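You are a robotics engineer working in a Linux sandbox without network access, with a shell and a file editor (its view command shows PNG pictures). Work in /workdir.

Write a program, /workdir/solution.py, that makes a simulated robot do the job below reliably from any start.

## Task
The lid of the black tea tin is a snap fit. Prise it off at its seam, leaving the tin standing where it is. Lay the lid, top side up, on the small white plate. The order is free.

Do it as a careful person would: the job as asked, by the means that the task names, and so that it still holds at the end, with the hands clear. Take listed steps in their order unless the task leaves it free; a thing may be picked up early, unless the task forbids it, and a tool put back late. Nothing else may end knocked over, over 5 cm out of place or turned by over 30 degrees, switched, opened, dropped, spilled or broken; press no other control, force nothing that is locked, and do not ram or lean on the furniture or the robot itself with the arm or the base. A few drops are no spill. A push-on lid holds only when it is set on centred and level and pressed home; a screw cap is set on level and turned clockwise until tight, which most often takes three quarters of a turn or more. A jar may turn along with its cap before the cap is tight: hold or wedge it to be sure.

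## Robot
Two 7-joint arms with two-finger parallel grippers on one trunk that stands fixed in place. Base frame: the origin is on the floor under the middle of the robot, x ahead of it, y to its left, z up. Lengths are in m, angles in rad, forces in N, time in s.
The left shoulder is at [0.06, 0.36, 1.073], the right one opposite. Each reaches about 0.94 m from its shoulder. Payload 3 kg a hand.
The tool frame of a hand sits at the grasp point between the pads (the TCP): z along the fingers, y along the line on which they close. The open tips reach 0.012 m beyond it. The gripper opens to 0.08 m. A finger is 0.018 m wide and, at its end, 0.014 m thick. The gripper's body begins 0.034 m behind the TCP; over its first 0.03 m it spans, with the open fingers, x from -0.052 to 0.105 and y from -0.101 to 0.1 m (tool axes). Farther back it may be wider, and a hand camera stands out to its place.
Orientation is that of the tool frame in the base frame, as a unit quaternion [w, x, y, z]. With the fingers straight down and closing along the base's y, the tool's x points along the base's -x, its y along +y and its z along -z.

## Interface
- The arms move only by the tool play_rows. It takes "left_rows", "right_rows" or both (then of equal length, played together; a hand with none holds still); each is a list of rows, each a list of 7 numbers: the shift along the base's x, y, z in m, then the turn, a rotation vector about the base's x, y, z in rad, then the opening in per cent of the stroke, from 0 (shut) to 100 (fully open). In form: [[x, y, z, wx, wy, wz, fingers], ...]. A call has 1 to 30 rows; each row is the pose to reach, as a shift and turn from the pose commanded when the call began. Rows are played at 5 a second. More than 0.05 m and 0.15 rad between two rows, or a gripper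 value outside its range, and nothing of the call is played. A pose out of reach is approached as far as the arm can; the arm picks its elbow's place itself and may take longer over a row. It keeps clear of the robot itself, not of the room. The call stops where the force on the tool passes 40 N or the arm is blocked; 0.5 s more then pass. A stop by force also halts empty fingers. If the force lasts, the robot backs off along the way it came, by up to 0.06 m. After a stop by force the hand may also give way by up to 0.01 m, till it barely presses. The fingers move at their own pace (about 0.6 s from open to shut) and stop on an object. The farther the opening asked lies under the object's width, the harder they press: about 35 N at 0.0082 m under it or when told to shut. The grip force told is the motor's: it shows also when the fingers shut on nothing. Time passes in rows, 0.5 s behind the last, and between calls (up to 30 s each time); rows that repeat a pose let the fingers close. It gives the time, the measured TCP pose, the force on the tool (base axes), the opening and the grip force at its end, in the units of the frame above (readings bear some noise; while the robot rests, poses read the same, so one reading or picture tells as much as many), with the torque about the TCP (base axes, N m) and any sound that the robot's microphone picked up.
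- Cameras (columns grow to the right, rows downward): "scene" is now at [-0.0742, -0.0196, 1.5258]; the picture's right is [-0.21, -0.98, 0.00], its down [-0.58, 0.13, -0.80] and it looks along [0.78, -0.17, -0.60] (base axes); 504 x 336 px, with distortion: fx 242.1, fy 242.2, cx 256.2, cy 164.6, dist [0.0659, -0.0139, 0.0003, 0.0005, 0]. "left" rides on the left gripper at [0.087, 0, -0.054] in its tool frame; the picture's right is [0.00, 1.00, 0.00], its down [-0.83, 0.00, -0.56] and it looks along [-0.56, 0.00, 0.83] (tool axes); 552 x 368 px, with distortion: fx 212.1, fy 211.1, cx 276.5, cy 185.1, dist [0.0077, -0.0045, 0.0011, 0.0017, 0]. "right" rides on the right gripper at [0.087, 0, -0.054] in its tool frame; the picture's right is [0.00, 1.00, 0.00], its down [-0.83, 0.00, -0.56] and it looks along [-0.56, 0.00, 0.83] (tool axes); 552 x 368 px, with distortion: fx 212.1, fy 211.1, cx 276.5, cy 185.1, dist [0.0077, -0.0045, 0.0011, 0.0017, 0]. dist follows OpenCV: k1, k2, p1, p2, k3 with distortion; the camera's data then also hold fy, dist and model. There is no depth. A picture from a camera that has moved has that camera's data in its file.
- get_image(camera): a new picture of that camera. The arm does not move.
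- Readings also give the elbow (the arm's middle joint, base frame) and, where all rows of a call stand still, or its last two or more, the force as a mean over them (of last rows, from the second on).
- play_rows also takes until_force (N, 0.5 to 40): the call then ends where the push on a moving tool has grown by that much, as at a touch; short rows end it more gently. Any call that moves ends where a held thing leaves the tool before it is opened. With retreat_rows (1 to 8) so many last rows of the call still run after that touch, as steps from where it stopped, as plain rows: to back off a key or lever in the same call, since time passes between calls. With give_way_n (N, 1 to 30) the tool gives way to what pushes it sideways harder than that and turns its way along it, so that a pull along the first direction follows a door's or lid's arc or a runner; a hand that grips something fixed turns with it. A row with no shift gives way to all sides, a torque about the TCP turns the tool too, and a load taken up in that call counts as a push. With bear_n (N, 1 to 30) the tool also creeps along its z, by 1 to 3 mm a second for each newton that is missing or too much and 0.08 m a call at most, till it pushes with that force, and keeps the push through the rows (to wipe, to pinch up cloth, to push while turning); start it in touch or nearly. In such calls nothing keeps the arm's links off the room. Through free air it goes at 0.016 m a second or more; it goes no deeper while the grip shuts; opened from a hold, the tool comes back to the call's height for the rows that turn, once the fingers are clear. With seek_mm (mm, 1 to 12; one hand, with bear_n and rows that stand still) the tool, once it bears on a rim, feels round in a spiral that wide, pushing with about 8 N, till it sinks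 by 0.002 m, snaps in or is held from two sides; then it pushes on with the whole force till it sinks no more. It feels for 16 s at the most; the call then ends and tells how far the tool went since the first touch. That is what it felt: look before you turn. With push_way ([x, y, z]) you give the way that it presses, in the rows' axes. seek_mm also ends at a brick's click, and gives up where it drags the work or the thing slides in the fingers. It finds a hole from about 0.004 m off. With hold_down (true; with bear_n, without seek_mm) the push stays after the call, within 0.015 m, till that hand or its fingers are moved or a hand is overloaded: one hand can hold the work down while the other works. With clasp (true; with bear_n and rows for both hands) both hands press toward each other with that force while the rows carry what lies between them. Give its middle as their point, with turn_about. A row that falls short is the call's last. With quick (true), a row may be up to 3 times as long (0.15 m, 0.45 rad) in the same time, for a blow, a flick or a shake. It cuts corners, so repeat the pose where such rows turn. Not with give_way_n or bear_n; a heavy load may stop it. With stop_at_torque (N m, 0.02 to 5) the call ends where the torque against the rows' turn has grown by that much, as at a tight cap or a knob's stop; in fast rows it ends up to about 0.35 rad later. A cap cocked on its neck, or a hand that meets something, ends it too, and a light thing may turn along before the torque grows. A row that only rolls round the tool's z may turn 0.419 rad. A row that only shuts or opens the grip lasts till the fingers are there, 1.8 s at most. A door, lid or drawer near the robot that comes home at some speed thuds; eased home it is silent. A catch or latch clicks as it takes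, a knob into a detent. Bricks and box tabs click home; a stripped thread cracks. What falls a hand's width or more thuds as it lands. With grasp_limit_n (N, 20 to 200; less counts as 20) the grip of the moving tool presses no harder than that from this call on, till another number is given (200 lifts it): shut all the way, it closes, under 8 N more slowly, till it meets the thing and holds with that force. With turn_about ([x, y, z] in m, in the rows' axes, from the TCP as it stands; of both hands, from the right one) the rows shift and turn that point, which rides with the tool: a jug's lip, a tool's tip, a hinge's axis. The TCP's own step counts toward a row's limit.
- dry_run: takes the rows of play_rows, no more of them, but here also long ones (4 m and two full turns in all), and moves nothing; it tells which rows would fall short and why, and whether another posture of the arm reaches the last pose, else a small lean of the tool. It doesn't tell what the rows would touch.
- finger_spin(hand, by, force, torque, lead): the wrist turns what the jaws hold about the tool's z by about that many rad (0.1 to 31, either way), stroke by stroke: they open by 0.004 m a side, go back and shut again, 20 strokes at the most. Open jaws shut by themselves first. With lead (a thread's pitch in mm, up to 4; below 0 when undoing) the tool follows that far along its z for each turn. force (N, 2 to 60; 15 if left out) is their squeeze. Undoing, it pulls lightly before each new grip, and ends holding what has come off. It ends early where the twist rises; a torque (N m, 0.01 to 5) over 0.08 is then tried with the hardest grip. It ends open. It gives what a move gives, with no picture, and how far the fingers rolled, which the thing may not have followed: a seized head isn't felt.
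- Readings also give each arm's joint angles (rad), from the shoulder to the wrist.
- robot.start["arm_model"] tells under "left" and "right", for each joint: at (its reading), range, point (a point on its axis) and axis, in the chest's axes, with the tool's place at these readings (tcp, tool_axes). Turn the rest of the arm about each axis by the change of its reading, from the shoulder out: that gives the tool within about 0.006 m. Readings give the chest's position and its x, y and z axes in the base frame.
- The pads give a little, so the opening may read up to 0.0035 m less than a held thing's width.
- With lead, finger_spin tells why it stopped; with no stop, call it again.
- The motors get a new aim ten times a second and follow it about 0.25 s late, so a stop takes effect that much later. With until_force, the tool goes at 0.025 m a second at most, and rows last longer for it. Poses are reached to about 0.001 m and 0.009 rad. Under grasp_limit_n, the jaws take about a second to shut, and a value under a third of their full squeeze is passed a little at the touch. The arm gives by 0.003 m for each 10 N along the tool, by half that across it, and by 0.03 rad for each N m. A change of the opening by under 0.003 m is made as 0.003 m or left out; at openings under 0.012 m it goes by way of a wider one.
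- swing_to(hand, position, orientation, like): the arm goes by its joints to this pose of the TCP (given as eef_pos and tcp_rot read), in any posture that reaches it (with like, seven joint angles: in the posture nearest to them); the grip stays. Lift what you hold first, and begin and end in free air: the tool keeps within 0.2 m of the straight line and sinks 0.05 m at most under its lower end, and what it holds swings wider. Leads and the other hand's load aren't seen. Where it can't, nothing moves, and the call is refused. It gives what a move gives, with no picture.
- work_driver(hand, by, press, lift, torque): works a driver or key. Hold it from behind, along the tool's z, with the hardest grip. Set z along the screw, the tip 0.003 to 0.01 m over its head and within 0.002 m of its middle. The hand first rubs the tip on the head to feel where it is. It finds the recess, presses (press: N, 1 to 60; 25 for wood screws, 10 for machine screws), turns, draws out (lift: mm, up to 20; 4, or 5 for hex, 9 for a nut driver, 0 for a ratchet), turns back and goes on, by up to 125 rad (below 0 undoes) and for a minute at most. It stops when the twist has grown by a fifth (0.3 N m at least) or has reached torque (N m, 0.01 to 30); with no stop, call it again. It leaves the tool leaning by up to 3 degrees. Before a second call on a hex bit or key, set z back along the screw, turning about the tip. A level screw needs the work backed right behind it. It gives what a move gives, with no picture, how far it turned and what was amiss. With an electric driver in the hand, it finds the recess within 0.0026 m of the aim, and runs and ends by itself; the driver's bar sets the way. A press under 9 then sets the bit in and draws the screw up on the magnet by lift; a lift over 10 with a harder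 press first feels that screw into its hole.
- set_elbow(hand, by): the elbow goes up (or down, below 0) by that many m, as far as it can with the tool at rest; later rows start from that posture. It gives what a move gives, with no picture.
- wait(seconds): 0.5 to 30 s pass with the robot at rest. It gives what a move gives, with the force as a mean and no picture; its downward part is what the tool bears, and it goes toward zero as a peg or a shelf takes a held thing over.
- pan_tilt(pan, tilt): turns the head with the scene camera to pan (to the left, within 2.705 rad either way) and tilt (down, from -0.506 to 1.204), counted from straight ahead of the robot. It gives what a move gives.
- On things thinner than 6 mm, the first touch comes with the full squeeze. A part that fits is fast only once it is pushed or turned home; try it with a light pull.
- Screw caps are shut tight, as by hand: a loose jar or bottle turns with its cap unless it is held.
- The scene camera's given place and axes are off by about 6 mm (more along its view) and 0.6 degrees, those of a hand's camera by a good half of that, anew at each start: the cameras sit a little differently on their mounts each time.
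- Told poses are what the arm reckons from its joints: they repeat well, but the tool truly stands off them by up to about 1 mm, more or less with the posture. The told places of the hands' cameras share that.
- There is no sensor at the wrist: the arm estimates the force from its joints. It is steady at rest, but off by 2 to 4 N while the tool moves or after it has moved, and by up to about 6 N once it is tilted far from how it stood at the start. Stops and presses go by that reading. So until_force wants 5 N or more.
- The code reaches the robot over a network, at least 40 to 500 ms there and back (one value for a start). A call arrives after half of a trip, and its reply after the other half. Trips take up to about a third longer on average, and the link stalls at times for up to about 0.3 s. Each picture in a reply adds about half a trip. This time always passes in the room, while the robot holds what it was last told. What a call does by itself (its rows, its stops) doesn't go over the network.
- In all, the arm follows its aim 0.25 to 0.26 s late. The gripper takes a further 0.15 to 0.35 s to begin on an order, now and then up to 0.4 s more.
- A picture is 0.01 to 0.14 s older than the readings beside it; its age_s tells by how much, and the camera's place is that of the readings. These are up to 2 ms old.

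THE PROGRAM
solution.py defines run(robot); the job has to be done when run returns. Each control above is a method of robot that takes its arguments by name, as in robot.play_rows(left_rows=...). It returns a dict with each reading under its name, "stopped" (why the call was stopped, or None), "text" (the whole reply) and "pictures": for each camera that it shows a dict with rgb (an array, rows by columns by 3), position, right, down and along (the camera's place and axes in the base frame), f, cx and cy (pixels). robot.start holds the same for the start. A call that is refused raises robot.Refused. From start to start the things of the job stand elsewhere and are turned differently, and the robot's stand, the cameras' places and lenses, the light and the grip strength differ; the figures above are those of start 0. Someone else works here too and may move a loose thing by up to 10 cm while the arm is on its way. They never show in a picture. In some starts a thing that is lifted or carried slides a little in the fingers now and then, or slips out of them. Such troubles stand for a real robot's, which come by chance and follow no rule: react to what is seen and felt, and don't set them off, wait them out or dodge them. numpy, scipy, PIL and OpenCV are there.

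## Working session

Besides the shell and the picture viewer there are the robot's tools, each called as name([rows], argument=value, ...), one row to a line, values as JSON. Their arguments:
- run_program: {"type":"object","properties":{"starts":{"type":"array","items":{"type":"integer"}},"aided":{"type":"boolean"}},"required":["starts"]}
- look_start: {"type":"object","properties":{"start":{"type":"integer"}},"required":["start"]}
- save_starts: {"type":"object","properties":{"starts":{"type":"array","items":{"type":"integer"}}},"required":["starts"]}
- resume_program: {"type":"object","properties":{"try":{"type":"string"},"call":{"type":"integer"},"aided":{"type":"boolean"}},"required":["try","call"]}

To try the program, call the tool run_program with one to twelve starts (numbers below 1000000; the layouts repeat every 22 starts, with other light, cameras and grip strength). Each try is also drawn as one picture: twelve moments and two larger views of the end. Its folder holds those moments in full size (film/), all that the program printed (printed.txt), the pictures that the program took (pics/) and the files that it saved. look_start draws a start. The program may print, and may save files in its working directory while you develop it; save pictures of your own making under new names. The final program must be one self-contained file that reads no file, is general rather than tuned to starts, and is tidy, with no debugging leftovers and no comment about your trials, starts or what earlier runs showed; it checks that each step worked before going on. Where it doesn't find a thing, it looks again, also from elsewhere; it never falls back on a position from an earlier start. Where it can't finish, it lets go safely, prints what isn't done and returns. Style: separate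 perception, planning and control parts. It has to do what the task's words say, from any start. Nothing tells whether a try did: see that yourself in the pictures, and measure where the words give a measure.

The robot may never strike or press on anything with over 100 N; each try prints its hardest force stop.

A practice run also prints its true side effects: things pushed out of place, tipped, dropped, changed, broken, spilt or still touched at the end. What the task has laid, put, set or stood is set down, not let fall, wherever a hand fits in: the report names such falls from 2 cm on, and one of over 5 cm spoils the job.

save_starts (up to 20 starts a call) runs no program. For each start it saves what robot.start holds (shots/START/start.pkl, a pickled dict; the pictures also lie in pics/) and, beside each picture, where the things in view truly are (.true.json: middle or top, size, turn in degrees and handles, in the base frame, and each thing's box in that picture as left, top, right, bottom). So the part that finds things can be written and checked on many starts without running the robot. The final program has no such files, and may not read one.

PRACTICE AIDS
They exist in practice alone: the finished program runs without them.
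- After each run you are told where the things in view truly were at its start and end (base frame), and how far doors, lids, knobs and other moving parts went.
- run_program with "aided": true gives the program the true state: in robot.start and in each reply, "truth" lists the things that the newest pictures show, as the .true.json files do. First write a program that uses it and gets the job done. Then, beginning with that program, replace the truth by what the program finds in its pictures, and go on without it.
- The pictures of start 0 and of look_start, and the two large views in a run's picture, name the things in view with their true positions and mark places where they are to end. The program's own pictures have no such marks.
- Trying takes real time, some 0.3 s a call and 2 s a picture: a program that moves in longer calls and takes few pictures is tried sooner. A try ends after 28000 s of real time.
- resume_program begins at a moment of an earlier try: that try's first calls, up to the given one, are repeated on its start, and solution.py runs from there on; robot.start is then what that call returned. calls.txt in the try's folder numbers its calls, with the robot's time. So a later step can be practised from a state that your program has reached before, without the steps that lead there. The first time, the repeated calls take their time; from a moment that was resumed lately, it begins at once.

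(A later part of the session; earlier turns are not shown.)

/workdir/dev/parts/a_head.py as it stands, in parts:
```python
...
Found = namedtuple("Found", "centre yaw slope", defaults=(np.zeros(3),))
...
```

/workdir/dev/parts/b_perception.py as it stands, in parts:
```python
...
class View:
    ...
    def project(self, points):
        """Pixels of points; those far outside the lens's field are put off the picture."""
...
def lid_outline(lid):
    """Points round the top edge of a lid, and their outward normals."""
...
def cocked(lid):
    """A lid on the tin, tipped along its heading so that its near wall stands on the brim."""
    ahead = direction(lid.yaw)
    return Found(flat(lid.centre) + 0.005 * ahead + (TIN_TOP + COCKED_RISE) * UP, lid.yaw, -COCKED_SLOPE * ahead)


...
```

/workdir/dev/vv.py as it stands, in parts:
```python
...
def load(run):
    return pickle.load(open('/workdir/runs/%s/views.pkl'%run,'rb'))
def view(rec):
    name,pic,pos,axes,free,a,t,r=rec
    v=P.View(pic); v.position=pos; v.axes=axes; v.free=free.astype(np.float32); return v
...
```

run_program(starts=[22,35,38,28,47,33], aided=true)

```text
start 22: the program ran to its end; ended at 273 s after 131 calls; force stops 0; side effects: none; picture: runs/070_start22/film.png
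truly, at the start (base frame, m): tea tin middle [0.652, -0.298, 0.946], turned -154.0 degrees; lid middle [0.652, -0.298, 0.997], turned -154.0 degrees; side plate middle [0.728, 0.013, 0.9], turned 58.0 degrees; table spoon middle [0.64, -0.402, 0.895], turned -90.0 degrees
truly, at the end (base frame, m): tea tin middle [0.653, -0.298, 0.946], turned -155.0 degrees; lid middle [0.721, 0.008, 0.905], turned -99.0 degrees; side plate middle [0.728, 0.013, 0.9], turned 58.0 degrees
truly, parts that move: pot cabinet drawer slides from 0 (shut) to 390 (open) mm: 0 at the start, 0 to 0 on the way, 0 at the end; gas range oven dial turns from 0 (shut) to 260 (open) degrees: 0 at the start, 0 to 0 on the way, 0 at the end
troubles 1

start 35: the program ran to its end; ended at 145 s after 73 calls; force stops 0; side effects: none; picture: runs/070_start35/film.png
truly, at the start (base frame, m): tea tin middle [0.835, -0.183, 0.946], turned 73.0 degrees; lid middle [0.835, -0.183, 0.997], turned 73.0 degrees; side plate middle [0.803, 0.12, 0.9], turned 21.0 degrees
truly, at the end (base frame, m): tea tin middle [0.835, -0.183, 0.946], turned 74.0 degrees; lid middle [0.807, 0.117, 0.905], turned 123.0 degrees; side plate middle [0.803, 0.12, 0.9], turned 20.0 degrees
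truly, parts that move: pot cabinet drawer slides from 0 (shut) to 390 (open) mm: 0 at the start, 0 to 0 on the way, 0 at the end; gas range oven dial turns from 0 (shut) to 260 (open) degrees: 0 at the start, 0 to 0 on the way, 0 at the end
troubles 0

start 38: the program ran to its end; ended at 719 s after 317 calls; force stops 0; side effects: none; picture: runs/070_start38/film.png
truly, at the start (base frame, m): tea tin middle [0.961, -0.273, 0.946], turned -53.0 degrees; lid middle [0.961, -0.273, 0.997], turned -53.0 degrees; side plate middle [0.845, 0.181, 0.9], turned 107.0 degrees
truly, at the end (base frame, m): tea tin middle [0.988, -0.252, 0.946], turned -47.0 degrees; lid middle [0.994, -0.247, 1.005], turned -47.0 degrees; side plate middle [0.845, 0.181, 0.9], turned 107.0 degrees
truly, parts that move: pot cabinet drawer slides from 0 (shut) to 390 (open) mm: 0 at the start, 0 to 0 on the way, 0 at the end
Not done: the lid is not laid on the plate; no hand reaches the lid where it lies.
troubles 8

start 28: the program ran to its end; ended at 125 s after 74 calls; force stops 0; side effects: none; picture: runs/070_start28/film.png
truly, at the start (base frame, m): tea tin middle [0.81, -0.063, 0.946], turned 23.0 degrees; lid middle [0.81, -0.063, 0.997], turned 23.0 degrees; side plate middle [0.688, 0.249, 0.9], turned 93.0 degrees; table spoon middle [0.802, -0.196, 0.895], turned -90.0 degrees; pot cabinet drawer middle [0.762, -0.118, 0.762], slid to 0.0 (shut 0.0, open 0.39)
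truly, at the end (base frame, m): tea tin middle [0.811, -0.062, 0.946], turned 22.0 degrees; lid middle [0.686, 0.248, 0.905], turned 45.0 degrees; side plate middle [0.688, 0.249, 0.9], turned 93.0 degrees
truly, parts that move: pot cabinet drawer slides from 0 (shut) to 390 (open) mm: 0 at the start, 0 to 0 on the way, 0 at the end; gas range oven dial turns from 0 (shut) to 260 (open) degrees: 0 at the start, 0 to 0 on the way, 0 at the end; gas range front right knob turns from 0 (shut) to 160 (open) degrees: 0 at the start, 0 to 0 on the way, 0 at the end
troubles 0

start 47: the program ran to its end; ended at 198 s after 102 calls; force stops 0; side effects: none; picture: runs/070_start47/film.png
truly, at the start (base frame, m): tea tin middle [0.737, -0.021, 0.946], turned 20.0 degrees; lid middle [0.737, -0.021, 0.997], turned 20.0 degrees; side plate middle [0.969, 0.244, 0.9], turned -52.0 degrees; table spoon middle [0.802, -0.226, 0.895], turned -90.0 degrees; gas range oven dial middle [0.555, 0.447, 0.803], turned to 0.0 degrees (shut 0.0, open 260.0)
truly, at the end (base frame, m): tea tin middle [0.737, -0.021, 0.946], turned 19.0 degrees; lid middle [0.966, 0.242, 0.905], turned -7.0 degrees; side plate middle [0.969, 0.244, 0.9], turned -52.0 degrees
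truly, parts that move: gas range oven dial turns from 0 (shut) to 260 (open) degrees: 0 at the start, 0 to 0 on the way, 0 at the end; pot cabinet drawer slides from 0 (shut) to 390 (open) mm: 0 at the start, 0 to 0 on the way, 0 at the end
troubles 0

start 33: the program ran to its end; ended at 123 s after 73 calls; force stops 0; side effects: none; picture: runs/070_start33/film.png
truly, at the start (base frame, m): tea tin middle [0.723, -0.128, 0.946], turned 149.0 degrees; lid middle [0.723, -0.128, 0.997], turned 149.0 degrees; side plate middle [0.689, 0.185, 0.9], turned -47.0 degrees; gas range oven dial middle [0.555, 0.447, 0.803], turned to 0.0 degrees (shut 0.0, open 260.0); table spoon middle [0.846, -0.352, 0.895], turned -90.0 degrees
truly, at the end (base frame, m): tea tin middle [0.723, -0.128, 0.946], turned 149.0 degrees; lid middle [0.688, 0.185, 0.905], turned -178.0 degrees; side plate middle [0.689, 0.185, 0.9], turned -47.0 degrees
truly, parts that move: gas range oven dial turns from 0 (shut) to 260 (open) degrees: 0 at the start, 0 to 0 on the way, 0 at the end; pot cabinet drawer slides from 0 (shut) to 390 (open) mm: 0 at the start, 0 to 0 on the way, 0 at the end
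troubles 0
```

```bash
cd /workdir; for d in $(ls -d runs/07* ); do echo "== $d"; awk '/cock/{c=1} c' $d/log.txt | grep -E "cock|stage|!!|touch|heard|^end|jaws 92" | cut -c1-120 | head -16; done
```

```text
== runs/070_start22
cock lid(655 -303 986-1024 y-154 t15)
  #33 v5 SITS True cocked 0.26 level 0.25 lid(655 -303 986-1024 y-154 t15)
#41 stage carry right heading -64 pitch 80 side_up top t73 lid(655 -303 986-1024 y-154 t15)
  #50 jaws 92 right o77.1 g18 z1.0257 ez-0.3 ey0.3>0.3 Fz-0.2 lid(655 -303 986-1024 y-155 t15)
  #53 jaws 92 right o77.0 g20 z1.0248 ez1.3 ey-0.0>0.1 Fz2.3 lid(655 -303 986-1024 y-155 t14)
  #56 !! Trouble ('the right hand did not get where it should (stopped in row 24 (right hand): the held thing left the t
#66 stage nudge left heading -31 pitch 80 side_up None t124 lid(707 -103 890-933 y-99 t18)
#82 stage feel left heading -38 pitch 80 side_up None t169 lid(696 -129 890-908 y-111 t0)
  #88 touch True tipz 0.9080 F [0.3 1.9 2.3] lid(696 -129 890-908 y-111 t0)
#98 stage carry right heading 70 pitch 63 side_up top t213 lid(696 -129 890-908 y-111 t0)
  #111 jaws 92 right o77.0 g21 z0.9219 ez0.7 ey0.2>0.2 Fz-4.6 lid(696 -129 890-908 y-111 t0)
  #114 jaws 92 right o77.0 g17 z0.9198 ez1.1 ey-0.1>0.8 Fz-1.0 lid(696 -130 890-908 y-111 t0)
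  #120 touch True tipz 0.9123 F [ 0.9  0.3 -1.6] lid(721 8 896-914 y-99 t0)
end lid(721 8 896-914 y-99 t0) tea(653 -298 890-1003 y-155 t0)
== runs/070_start28
cock lid(813 -67 986-1024 y22 t14)
  #35 v5 SITS True cocked 0.43 level 0.29 lid(813 -67 986-1024 y22 t14)
#43 stage carry left heading -66 pitch 38 side_up top t69 lid(813 -67 986-1024 y22 t14)
  #54 jaws 92 left o77.2 g19 z1.0269 ez0.0 ey0.3>0.4 Fz2.9 lid(813 -67 986-1024 y22 t14)
  #57 jaws 92 left o77.3 g19 z1.0258 ez1.4 ey0.4>0.4 Fz6.1 lid(813 -67 986-1022 y22 t13)
  #63 touch True tipz 0.9113 F [-0.4 -1.6  2.5] lid(686 248 896-914 y45 t0)
end lid(686 248 896-914 y45 t0) tea(811 -62 890-1003 y22 t0)
== runs/070_start33
cock lid(726 -123 986-1023 y148 t14)
  #32 v5 SITS True cocked 0.46 level 0.22 lid(726 -123 986-1023 y148 t14)
#40 stage carry right heading 58 pitch 38 side_up top t66 lid(726 -123 986-1023 y148 t14)
  #53 jaws 92 right o77.1 g17 z1.0277 ez0.8 ey-0.5>-0.3 Fz-0.7 lid(726 -123 986-1023 y148 t14)
  #56 jaws 92 right o77.1 g18 z1.0267 ez2.3 ey-0.3>-0.3 Fz3.3 lid(726 -123 986-1022 y148 t13)
  #62 touch True tipz 0.9137 F [0.  2.  0.4] lid(688 185 896-914 y-177 t0)
end lid(688 185 896-914 y-178 t0) tea(723 -128 890-1003 y149 t0)
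== runs/070_start35
cock lid(841 -185 986-1023 y73 t14)
  #33 v5 SITS True cocked 0.42 level 0.14 lid(841 -185 986-1023 y73 t14)
#41 stage carry right heading -18 pitch 55 side_up top t79 lid(841 -185 986-1023 y73 t14)
  #53 jaws 92 right o77.0 g18 z1.0279 ez0.4 ey-0.2>-0.2 Fz1.5 lid(841 -184 986-1023 y74 t14)
  #56 jaws 92 right o76.9 g18 z1.0276 ez2.6 ey-0.3>-0.5 Fz5.9 lid(840 -184 986-1022 y74 t13)
  #62 touch True tipz 0.9126 F [-1.  -0.6  2. ] lid(807 117 896-914 y123 t0)
end lid(807 117 896-914 y123 t0) tea(835 -183 890-1003 y74 t0)
== runs/070_start38
cock lid(966 -269 986-1024 y-54 t15)
  #32 v5 SITS True cocked 0.50 level 0.37 lid(966 -269 986-1024 y-54 t15)
#40 stage carry right heading 37 pitch 38 side_up top t80 lid(966 -269 986-1024 y-54 t15)
  #53 jaws 92 right o71.1 g7 z1.0348 ez0.0 ey-0.4>0.0 Fz4.9 lid(973 -264 985-1027 y-54 t18)
  #63 jaws 92 right o73.8 g1 z1.0298 ez0.6 ey0.5>0.9 Fz2.0 lid(967 -268 984-1030 y-53 t15)
  #70 jaws 92 right o73.2 g0 z1.0316 ez2.4 ey-0.0>0.1 Fz1.9 lid(980 -258 986-1022 y-50 t13)
  #72 !! Trouble ('the fingers did not get round the lid',)
#97 stage feel right heading 6 pitch 38 side_up None t192 lid(981 -258 985-1026 y-50 t14)
  #102 touch True tipz 1.0165 F [ 1.6 -0.9  0.9] lid(981 -258 985-1026 y-50 t14)
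#128 stage carry right heading 37 pitch 38 side_up top t269 lid(981 -258 985-1024 y-50 t14)
  #141 jaws 92 right o73.5 g0 z1.0310 ez1.8 ey0.1>0.3 Fz3.6 lid(992 -249 987-1023 y-47 t12)
  #145 !! Trouble ('the right hand did not get where it should (fell short)',)
#170 stage feel right heading 7 pitch 38 side_up None t358 lid(994 -247 984-1026 y-47 t15)
  #175 touch True tipz 1.0168 F [2.6 0.4 1.1] lid(994 -247 984-1026 y-47 t15)
  #201 !! Trouble ('no hand reaches the lid where it lies',)
  #224 !! Trouble ('no hand reaches the lid where it lies',)
== runs/070_start47
cock lid(740 -26 986-1024 y20 t15)
  #33 v5 SITS True cocked 0.36 level 0.28 lid(740 -26 986-1024 y20 t15)
#41 stage carry left heading -70 pitch 46 side_up top t77 lid(740 -26 986-1024 y20 t15)
  #55 jaws 92 left o76.9 g18 z1.0276 ez0.3 ey0.4>0.4 Fz-1.8 lid(739 -26 986-1024 y20 t15)
  #58 jaws 92 left o76.9 g18 z1.0258 ez1.0 ey0.1>0.1 Fz0.3 lid(739 -26 986-1022 y20 t13)
  #63 touch True tipz 0.9047 F [-1.3  3.1 -1.4] lid(720 152 890-908 y20 t0)
#73 stage carry left heading 21 pitch 46 side_up top t140 lid(720 152 890-908 y20 t0)
  #82 jaws 92 left o76.9 g18 z0.9213 ez0.0 ey-0.3>-0.3 Fz0.8 lid(720 152 890-908 y20 t0)
  #85 jaws 92 left o76.9 g18 z0.9200 ez1.2 ey-0.3>-0.2 Fz2.3 lid(720 152 890-908 y20 t0)
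  #91 touch True tipz 0.9111 F [ 1.6  1.5 -0.4] lid(966 243 896-914 y-7 t0)
end lid(966 242 896-914 y-7 t0) tea(737 -21 890-1003 y19 t0)
```

```bash
cd /workdir; awk '/stage carry/{c++} c==1' runs/070_start38/log.txt | head -22 | cut -c1-140; cat > dev/t27.py <<'E'
import sys,glob,pickle; sys.path.insert(0,'/workdir/dev')
import numpy as np, cv2, percep as P
from vv import load, view
ims=[]
for s in (22,28,33,35,38,47):
    V=load('070_start%d'%s)
    for i in (4,5):
        v=view(V[i]); im=np.ascontiguousarray(V[i][1]['rgb'][40:260,160:392,::-1]).astype(np.uint8); im=cv2.resize(im,None,fx=1.2,fy=1.2,interpolation=cv2.INTER_CUBIC)
        if i==5:
            lid=P.Found(*V[5][5][1])
            for L,c in((lid,(0,255,0)),(P.cocked(lid),(0,0,255))):
                for u in v.project(P.lid_outline(L)[0][::2]): cv2.circle(im,(int((u[0]-160)*1.2),int((u[1]-40)*1.2)),1,c,-1)
        ims.append(im)
cv2.imwrite('/workdir/pics/cock.png',np.vstack([np.hstack(ims[0::2]),np.hstack(ims[1::2])]))
E
OMP_NUM_THREADS=1 python3 dev/t27.py
```

```text
#40 stage carry right heading 37 pitch 38 side_up top t80 lid(966 -269 986-1024 y-54 t15)
  #42 v8 find lid camz 1.31: err -2.1 -0.3 yaw -1.0
  #43 settle ez -0.7 Fz -2
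  #44 v9 find lid camz 1.18: err -0.5 0.4 yaw -0.1
  #46 v10 find lid camz 1.14: err -0.4 0.1 yaw -0.1
  #51 settle ez -0.2 -0.1 -0.2 0.8 -0.3 Fz -2
  #53 t105 play_rows ['stopped in row 1 (right hand): the held thing left the tool; the commanded pose is now the measured one'] lid(973 -26
  #53 jaws 92 right o71.1 g7 z1.0348 ez0.0 ey-0.4>0.0 Fz4.9 lid(973 -264 985-1027 y-54 t18)
  #54 jaws 100 right o79.6 g0 z1.0330 ez-1.8 ey0.0>0.2 Fz-1.3 lid(968 -269 986-1022 y-53 t13)
  #56 v11 find lid camz 1.14: err -0.2 0.8 yaw -0.2
  #61 settle ez -2.0 0.2 0.1 -0.1 0.0 Fz -1
  #63 jaws 92 right o73.8 g1 z1.0298 ez0.6 ey0.5>0.9 Fz2.0 lid(967 -268 984-1030 y-53 t15)
  #64 jaws 100 right o80.0 g0 z1.0295 ez0.3 ey0.9>-0.1 Fz1.1 lid(967 -267 984-1036 y-52 t18)
  #66 v12 find lid camz 1.14: err 0.2 0.3 yaw -0.3
  #68 settle ez -0.1 0.0 Fz -1
  #70 jaws 92 right o73.2 g0 z1.0316 ez2.4 ey-0.0>0.1 Fz1.9 lid(980 -258 986-1022 y-50 t13)
  #71 jaws 100 right o80.0 g0 z1.0294 ez0.2 ey0.1>0.0 Fz-0.2 lid(981 -258 985-1026 y-50 t14)
  #72 !! Trouble ('the fingers did not get round the lid',)
  #72 jaws 100 right o80.0 g0 z1.0385 ez0.3 ey0.1>0.1 Fz-2.3 lid(981 -258 985-1026 y-50 t14)
  #74 jaws 100 right o80.0 g0 z1.2004 ez0.4 ey-0.2>-0.2 Fz-0.4 lid(981 -258 985-1026 y-50 t14)
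  #78 v13 find side plate camz 1.27: err 1.4 0.9
  #97 v14 find lid camz 1.28: err -4.4 -5.2 yaw -2.7
```

View /workdir/pics/cock.png

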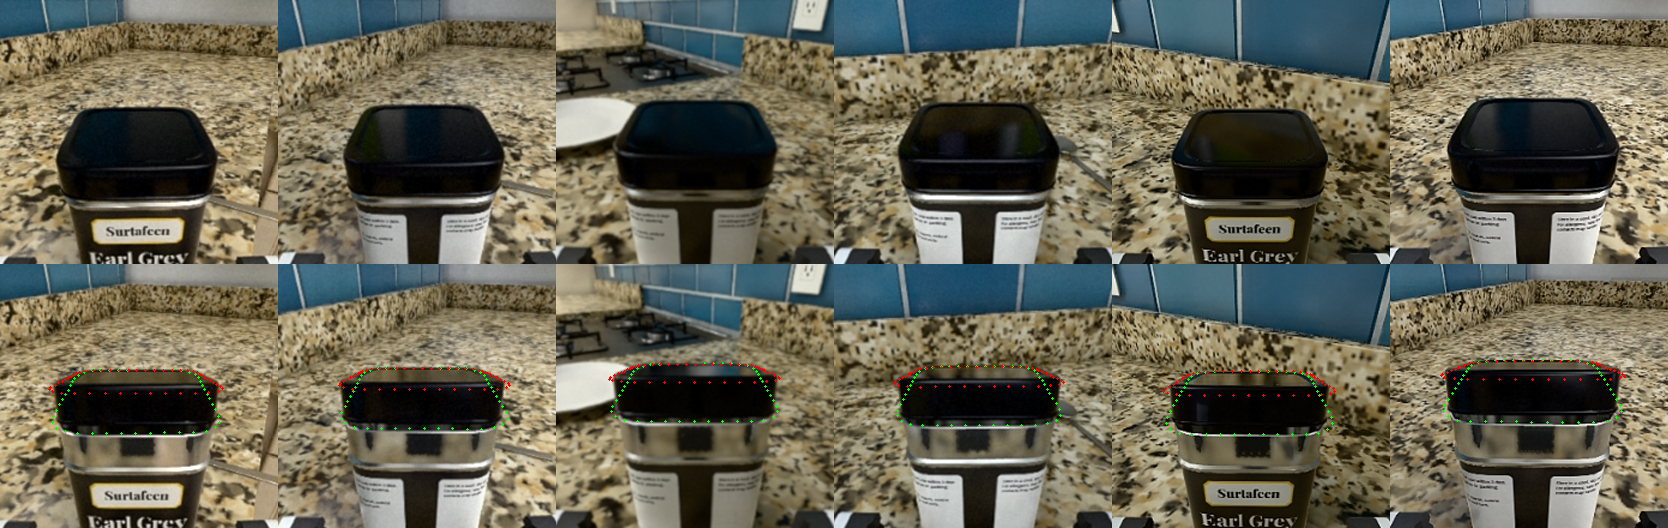

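```bash
cd /workdir && wc -l dev/parts/*.py && cat dev/parts/a_head.py dev/parts/b_perception.py
```

```text
   87 dev/parts/a_head.py
  293 dev/parts/b_perception.py
  489 dev/parts/c_planning.py
  521 dev/parts/d_control.py
  105 dev/parts/z_debug.py
   27 dev/parts/z_drops.py
 1522 total
"""Prise the snap lid off the tea tin and lay it, top side up, on the plate.

One hand grips the tin just under the lid's rim and pitches: its pads hold the
tin down while the fingers' edges lever the rim up. The loose lid is wider than
the jaws open, so it is taken by its slightly narrower top and set down by
touch. Where no one hand reaches both tin and plate, the lid changes hands on
the counter. A lid that slips out of the fingers, or that they fail to get, is
sought again, felt to tell how it lies, turned over if need be, and taken anew.

Lengths are in m, angles in rad, all in the base frame.
"""
import re
from collections import namedtuple
from contextlib import contextmanager
from functools import partial
from itertools import chain, islice, product

import cv2
import numpy as np
from scipy.ndimage import gaussian_filter, map_coordinates, maximum_filter1d
from scipy.optimize import least_squares
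from scipy.spatial.transform import Rotation

# The workplace and the things.
COUNTER, COUNTER_FRONT = 0.89, 0.58
WORK_MIDDLE, WORK_HALF = np.array([0.84, -0.04, 0.0]), (0.28, 0.45)
NEAR = (0.07, 0.07)             # how far round a rough place a thing is sought
SEAM = COUNTER + 0.098          # underside of the rim of the shut lid
LID_HEIGHT = 0.0184
LID_STEP = 0.003                # height of the lid's narrower top
LID_GRIP = 0.0768               # opening of the jaws on that top
WALL_GRIP = 0.003               # and on one of the lid's walls
LID_HALF, LID_CORNER = 0.0378, 0.014
LID_WALL = 0.0393               # from its middle to the middle of a wall
BEAD = 0.001                    # a loose lid rests this much higher on the tin
COCKED_RISE, COCKED_SLOPE = 0.0057, 0.23    # with one wall caught on the tin's brim
TIN_TOP, TIN_GRIP = SEAM + LID_HEIGHT + BEAD, 0.0733
PLATE_RADIUS, PLATE_RIM = 0.099, COUNTER + 0.019
PLATE_FLAT, PLATE_WELL = 0.064, COUNTER + 0.006     # radius and height of its flat middle
LEANS_IN = 0.085                # a lid seen within this radius on the plate leans inward

# The gripper, in its tool frame.
TIP, FINGER_HALF = 0.0122, 0.00875
PAD_CORNER = np.array([FINGER_HALF, 0.0094, -0.004])    # y from the pad's face
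PALM_EDGE = np.array([(-0.045, y, -0.034) for y in (-0.08, -0.04, 0, 0.04, 0.08)])

UP = np.array([0.0, 0.0, 1.0])
SIDES = {"left": 1, "right": -1}

Pose = namedtuple("Pose", "position rotation")
# A thing as found. slope: the horizontal vector along which its top rises, per length.
Found = namedtuple("Found", "centre yaw slope", defaults=(np.zeros(3),))


class Trouble(Exception):
    """A step cannot be finished."""


def unit(vector):
    return np.asarray(vector, float) / np.linalg.norm(vector)


def flat(point):
    return np.array([point[0], point[1], 0.0])


def bearing(vector):
    return np.arctan2(vector[1], vector[0])


def direction(heading):
    return np.array([np.cos(heading), np.sin(heading), 0.0])


def wrap(angle, period=2 * np.pi):
    return (angle + period / 2) % period - period / 2


def turn(vector):
    return Rotation.from_rotvec(vector).as_matrix()


def tool_pose(reply, side):
    w, x, y, z = reply[side + "_tcp_rot"]
    return Pose(np.array(reply[side + "_eef_pos"], float),
                Rotation.from_quat([x, y, z, w]).as_matrix())


# ---------------------------------------------------------------- perception

class View:
    """A picture with its camera, which stands where it is told to or at a given pose."""

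    def __init__(self, picture, camera=None):
        self.picture = picture
        self.rgb = np.asarray(picture["rgb"], np.float32)
        self.position, self.axes = camera or Pose(
            np.array(picture["position"], float),
            np.array([picture[k] for k in ("right", "down", "along")], float).T)
        self.free = np.ones(self.rgb.shape[:2], np.float32)

    def project(self, points):
        """Pixels of points; those far outside the lens's field are put off the picture."""
        p = self.picture
        local = (points - self.position) @ self.axes
        depth = np.maximum(local[..., 2], 1e-4)
        x, y = local[..., 0] / depth, local[..., 1] / depth
        outside = x * x + y * y > 3.5
        r2 = np.minimum(x * x + y * y, 3.5)
        k1, k2, p1, p2, k3 = p.get("dist", (0,) * 5)
        gain = 1 + r2 * (k1 + r2 * (k2 + r2 * k3))
        u = x * gain + ~outside * (2 * p1 * x * y + p2 * (r2 + 2 * x * x))
        v = y * gain + ~outside * (2 * p2 * x * y + p1 * (r2 + 2 * y * y))
        pixels = np.stack([p["cx"] + p["f"] * u, p["cy"] + p.get("fy", p["f"]) * v], -1)
        return np.clip(pixels, -1e4, 1e4)

    def sample(self, image, points):
        """Values of an image at points of the room, and whether these are in view."""
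        pixels = self.project(points)
        where = [pixels[..., 1], pixels[..., 0]]
        return (map_coordinates(image, where, order=1),
                map_coordinates(self.free, where, order=1) > 0.99)

    def hide(self, corners):
        """Leave out the pixels that a convex body covers."""
        cv2.fillConvexPoly(self.free, cv2.convexHull(self.project(corners).astype(np.int32)), 0)

    def hide_fingers(self, tool, opening):
        for sign in (-1, 1):
            corners = [(x, sign * (opening / 2 + y), z)
                       for x in (-0.011, 0.011)
                       for y, z in ((-0.001, 0.014), (0.017, 0.014), (-0.001, -0.007),
                                    (0.006, -0.034), (0.034, -0.034))]
            self.hide(tool.position + np.array(corners) @ tool.rotation.T)

    def hide_box(self, centre, yaw, half, bottom, top):
        self.hide(np.array([flat(centre) + np.sqrt(2) * half * direction(yaw + np.pi / 4 * k) + z * UP
                            for k in (1, 3, 5, 7) for z in (bottom, top)]))

    def pixel_size(self, point):
        return np.linalg.norm(point - self.position) / self.picture["f"]


def calibrate_mount(picture, tool, opening):
    """A hand camera's pose in the tool frame, from where it sees the corner between
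    the dark pad and the white back of each finger."""
    view = View(picture)
    shade = gaussian_filter(np.sqrt(view.rgb.mean(2)), 0.8)
    shifts = np.stack(np.meshgrid(*[np.arange(-26, 26, 0.25)] * 2), -1).reshape(-1, 2)
    along = np.linspace(0.15, 0.8, 8)[:, None]
    corners, seen = [], []
    for sign in (-1, 1):
        corner = (PAD_CORNER + [0, opening / 2, 0]) * [1, sign, 1]
        border = np.vstack([corner + along * [0, 0, 0.016], corner + along * [-0.0175, 0, 0]])
        pixels = view.project(tool.position + border @ tool.rotation.T)
        u, v = (pixels[:, None] + shifts).transpose(2, 0, 1)
        step = (map_coordinates(shade, [v, u + sign], order=1)
                - map_coordinates(shade, [v, u - sign], order=1))
        corners.append(tool.position + tool.rotation @ corner)
        seen.append(view.project(corners[-1]) + shifts[np.sqrt(step.clip(0)).sum(0).argmax()])

    def camera(errors):
        return Pose(view.position + 0.003 * errors[:3], turn(0.004 * errors[3:]) @ view.axes)

    def misfit(errors):
        return np.r_[(View(picture, camera(errors)).project(np.array(corners)) - seen).ravel() / 0.3, errors]

    best = camera(least_squares(misfit, np.zeros(6)).x)
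    return Pose(tool.rotation.T @ (best.position - tool.position), tool.rotation.T @ best.rotation)


def plan_view(view, image, middle, half, height, step):
    """An image seen from straight above, at a given height: points, values, visibility."""
    xs, ys = (m + np.arange(-h, h + step / 2, step) for m, h in zip(middle, half))
    points = np.stack(np.meshgrid(xs, ys, [height], indexing="ij"), -1)[:, :, 0]
    return (points, *view.sample(image, points))


def masked_mean(values, visible, kernel, share):
    """Mean under a sliding kernel; NaN where less than `share` of it is in view."""
    kernel = (kernel / kernel.sum()).astype(np.float32)
    total, weight = (cv2.filter2D(a.astype(np.float32), -1, kernel, borderType=cv2.BORDER_CONSTANT)
                     for a in (values * visible, visible))
    return np.where(weight > share, total / np.maximum(weight, share), np.nan)


def kernel_offsets(reach, step):
    ticks = np.arange(-round(reach / step), round(reach / step) + 1) * step
    return np.stack(np.meshgrid(ticks, ticks, indexing="ij"), -1)


def edge_offsets(view, image, points, normals, reach):
    """Along each normal, how far off the image rises most, and by how much."""
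    gap = max(0.0006, view.pixel_size(points.mean(0)))
    offsets = np.linspace(-reach, reach, 61)
    line = points[:, None] + offsets[:, None] * normals[:, None]
    inner, inner_seen = view.sample(image, line - gap * normals[:, None])
    outer, outer_seen = view.sample(image, line + gap * normals[:, None])
    rise = (outer - inner) * (inner_seen & outer_seen).all(1, keepdims=True)
    return offsets[rise.argmax(1)], rise.max(1), (inner_seen & outer_seen).all(1)


def robust_solve(matrix, values, scale):
    """Least squares that disregards values lying well over `scale` off the fit."""
    solution = np.zeros(matrix.shape[1])
    for width in scale * np.array([8, 4, 2, 1, 1, 1]):
        weight = 1 / (1 + ((matrix @ solution - values) / width) ** 2)
        solution = np.linalg.solve((matrix.T * weight ** 2) @ matrix + 1e-6 * np.eye(len(solution)),
                                   (matrix.T * weight ** 2) @ values)
    return solution, np.abs(matrix @ solution - values) < 1.5 * scale


def lid_outline(lid):
    """Points round the top edge of a lid, and their outward normals."""
    straight = LID_HALF - LID_CORNER
    side = [([LID_HALF, t, 0], [1, 0, 0]) for t in np.linspace(-straight, straight, 17)]
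    side += [([straight, straight, 0] + LID_CORNER * direction(a), direction(a))
             for a in np.linspace(0, np.pi / 2, 9)[1:-1]]
    points, normals = (np.vstack([np.array(part) @ turn((lid.yaw + k * np.pi / 2) * UP).T for k in range(4)])
                       for part in zip(*side))
    return lid.centre + points + np.outer(points @ lid.slope, UP), normals


def counter_relative(view):
    """The picture's three colours as shares of the counter's own."""
    rgb = gaussian_filter(view.rgb, (0.6, 0.6, 0))
    points, _, visible = plan_view(view, view.free, WORK_MIDDLE, (0.22, 0.4), COUNTER, 0.005)
    u, v = np.round(view.project(points[visible])).astype(int).T
    counter = np.median(rgb[v, u] if len(u) > 50 else rgb.reshape(-1, 3), axis=0)
    return (rgb / counter).transpose(2, 0, 1)


def lid_shade(view):
    """High on the counter and low on the lid, whose black has a bluish sheen at
    some angles. Strong blue, like that of the tiles, counts as light."""
    red, green, blue = counter_relative(view)
    return (green - (blue - green).clip(0) + 4 * (green - red - 0.12).clip(0)).clip(0.1, 0.82)


def peaks(scores, points, middle, half, least):
    """The best few places of a score map within `half` of `middle`, best first."""
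    scores = np.where((np.abs(points - middle)[..., :2] > half).any(-1), -1, np.nan_to_num(scores, nan=-1))
    places = []
    while scores.max() > least and len(places) < 3:
        places.append(points[np.unravel_index(scores.argmax(), scores.shape)])
        scores[np.linalg.norm(points - places[-1], axis=-1) < 0.06] = -1
    return places


def spot_lid(view, top, middle, half):
    """Places where a dark patch of the lid's size stands out, its top at a given height."""
    step = 0.003
    points, shade, visible = plan_view(view, lid_shade(view), middle, np.add(half, 0.06), top, step)
    offsets = kernel_offsets(0.06, step)
    radius = np.linalg.norm(offsets, axis=-1)
    behind = (offsets * (offsets + (middle - view.position)[:2])).sum(-1) > 0
    scores = (masked_mean(shade, visible, (radius > 0.044) & (radius < 0.056) & behind, 0.4)
              - masked_mean(shade, visible, radius < 0.038, 0.7))
    return peaks(scores, points, middle, half, 0.22)


def lid_guesses(view, shade, spot, slope):
    """The few places and turns round a spot at which the lid's outline has most contrast."""
    gap = max(0.002, view.pixel_size(spot))
    shifts = np.pad(kernel_offsets(0.021, 0.003).reshape(-1, 1, 2), ((0, 0), (0, 0), (0, 1)))
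    guesses = []
    for yaw in np.arange(0, np.pi / 2, np.pi / 24):
        points, normals = lid_outline(Found(spot, yaw, slope))
        far = ((points - view.position) * normals).sum(1) > -0.002
        (inner, inner_seen), (outer, outer_seen) = (
            view.sample(shade, shifts + (points + sign * gap * normals)[far]) for sign in (-1, 1))
        contrast = (np.log(outer.clip(0.1) / inner.clip(0.1)).clip(-1, 1) * inner_seen * outer_seen).mean(1)
        guesses.append((contrast.max(), Found(spot + shifts[contrast.argmax(), 0], yaw, slope)))
    return [lid for _, lid in sorted(guesses, key=lambda guess: -guess[0])[:3]]


def fit_lid(view, shade, lid):
    """Fit the lid's outline where it borders on the background. Gives the share
    of that outline which the picture bears out, and the lid."""
    pixel = view.pixel_size(lid.centre)
    for reach in (0.005, 0.004, 0.003, 0.003):
        points, normals = lid_outline(lid)
        offset, rise, seen = edge_offsets(view, shade, points, normals, max(reach, 2 * pixel))
        seen &= ((points - view.position) * normals).sum(1) > -0.002
        used = seen & (rise > 0.08)
        if used.sum() < 25:
            return 0.0, lid
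        lever = np.cross(points - lid.centre, normals)[:, 2] / LID_HALF
        matrix = np.column_stack([normals[:, :2], lever, np.ones(len(points))])[used]
        keep_size = [0, 0, 0, 2.0]
        change, agree = robust_solve(np.vstack([matrix, keep_size]), np.r_[offset[used], 0], 0.0003 + 0.4 * pixel)
        lid = Found(lid.centre + [change[0], change[1], 0], lid.yaw + change[2] / LID_HALF, lid.slope)
    if abs(change[3]) > 0.002 + pixel:
        return 0.0, lid
    return (agree[:-1] * (rise[used] / 0.27).clip(0, 1)).sum() / seen.sum(), lid


def lid_fits(view, shade, rough, least):
    """The lids near a rough one, and as high as that, of whose outline the
    picture bears out at least a given share. The best comes first."""
    fits = [fit_lid(view, shade, guess) for spot in spot_lid(view, rough.centre[2], rough.centre, NEAR)
            for guess in lid_guesses(view, shade, spot, rough.slope)]
    return [lid for share, lid in sorted(fits, key=lambda fit: -fit[0]) if share > least]


def dark_share(view, shade, lid):
    """How much of what is in view inside a lid's outline is dark."""
    spokes = lid_outline(lid)[0] - lid.centre
    values, seen = view.sample(shade, lid.centre + np.multiply.outer([0.3, 0.55, 0.7, 0.85], spokes))
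    return (seen & (values < 0.55)).sum() / max(1, seen.sum())


def find_lid(view, top, near):
    """The lid as seen from above, near a place and with its top at a given height, or None."""
    shade = lid_shade(view)
    lids = lid_fits(view, shade, Found(flat(near) + top * UP, 0.0), 0.5)
    return next((lid for lid in lids if dark_share(view, shade, lid) > 0.75), None)


def track_lid(view, lid):
    """A known lid in a new picture, or None. Only its outline counts, since from
    close by its top mirrors the room."""
    return next(iter(lid_fits(view, lid_shade(view), lid, 0.4)), None)


def cocked(lid):
    """A lid on the tin, tipped along its heading so that its near wall stands on the brim."""
    ahead = direction(lid.yaw)
    return Found(flat(lid.centre) + 0.005 * ahead + (TIN_TOP + COCKED_RISE) * UP, lid.yaw, -COCKED_SLOPE * ahead)


def sits_cocked(view, lid):
    """Whether a lid that was just prised loose looks cocked rather than level."""
    shade = lid_shade(view)
    return fit_lid(view, shade, cocked(lid))[0] > fit_lid(view, shade, lid)[0]


def whiteness(view):
    """High on the plate: the blue that the yellowish counter lacks, without the tiles' blue."""
    red, _, blue = counter_relative(view)
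    return np.log(np.minimum(blue, 1.6 * red).clip(0.5, 3.5))


def spot_plate(view, middle, half):
    """Places where a white disc of the plate's size stands out."""
    step = 0.005
    points, white, visible = plan_view(view, whiteness(view), middle, np.add(half, 0.13), PLATE_RIM, step)
    beyond = np.linalg.norm(kernel_offsets(0.125, step), axis=-1) - PLATE_RADIUS
    scores = (masked_mean(white, visible, (beyond > -0.03) & (beyond < -0.003), 0.3)
              - masked_mean(white, visible, (beyond > 0.003) & (beyond < 0.025), 0.25))
    return peaks(scores, points, middle, half, 0.15)


def fit_plate(view, white, centre):
    """Fit the plate's rim. Gives the share of it which the picture bears out, and the plate."""
    normals = np.array([direction(a) for a in np.arange(0, 2 * np.pi, np.pi / 60)])
    pixel = view.pixel_size(centre)
    for reach in (0.02, 0.01, 0.006):
        offset, fall, seen = edge_offsets(view, -white, centre + PLATE_RADIUS * normals, normals,
                                          max(reach, 2 * pixel))
        used = seen & (fall > 0.08)
        if used.sum() < 25:
            return 0.0, None
        matrix = np.column_stack([normals[:, :2], np.ones(len(normals))])[used]
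        keep_size = [0, 0, 2.0]
        change, agree = robust_solve(np.vstack([matrix, keep_size]), np.r_[offset[used], 0], 0.001 + 0.5 * pixel)
        centre = centre + [change[0], change[1], 0]
    if abs(change[2]) > 0.005 + pixel:
        return 0.0, None
    return agree[:-1].sum() / seen.sum(), Found(centre, 0.0)


def find_plate(view, middle, half):
    """The plate, within `half` of `middle`, or None."""
    white = whiteness(view)
    for spot in spot_plate(view, middle, half):
        share, plate = fit_plate(view, white, spot)
        if share > 0.6:
            return plate
    return None
```

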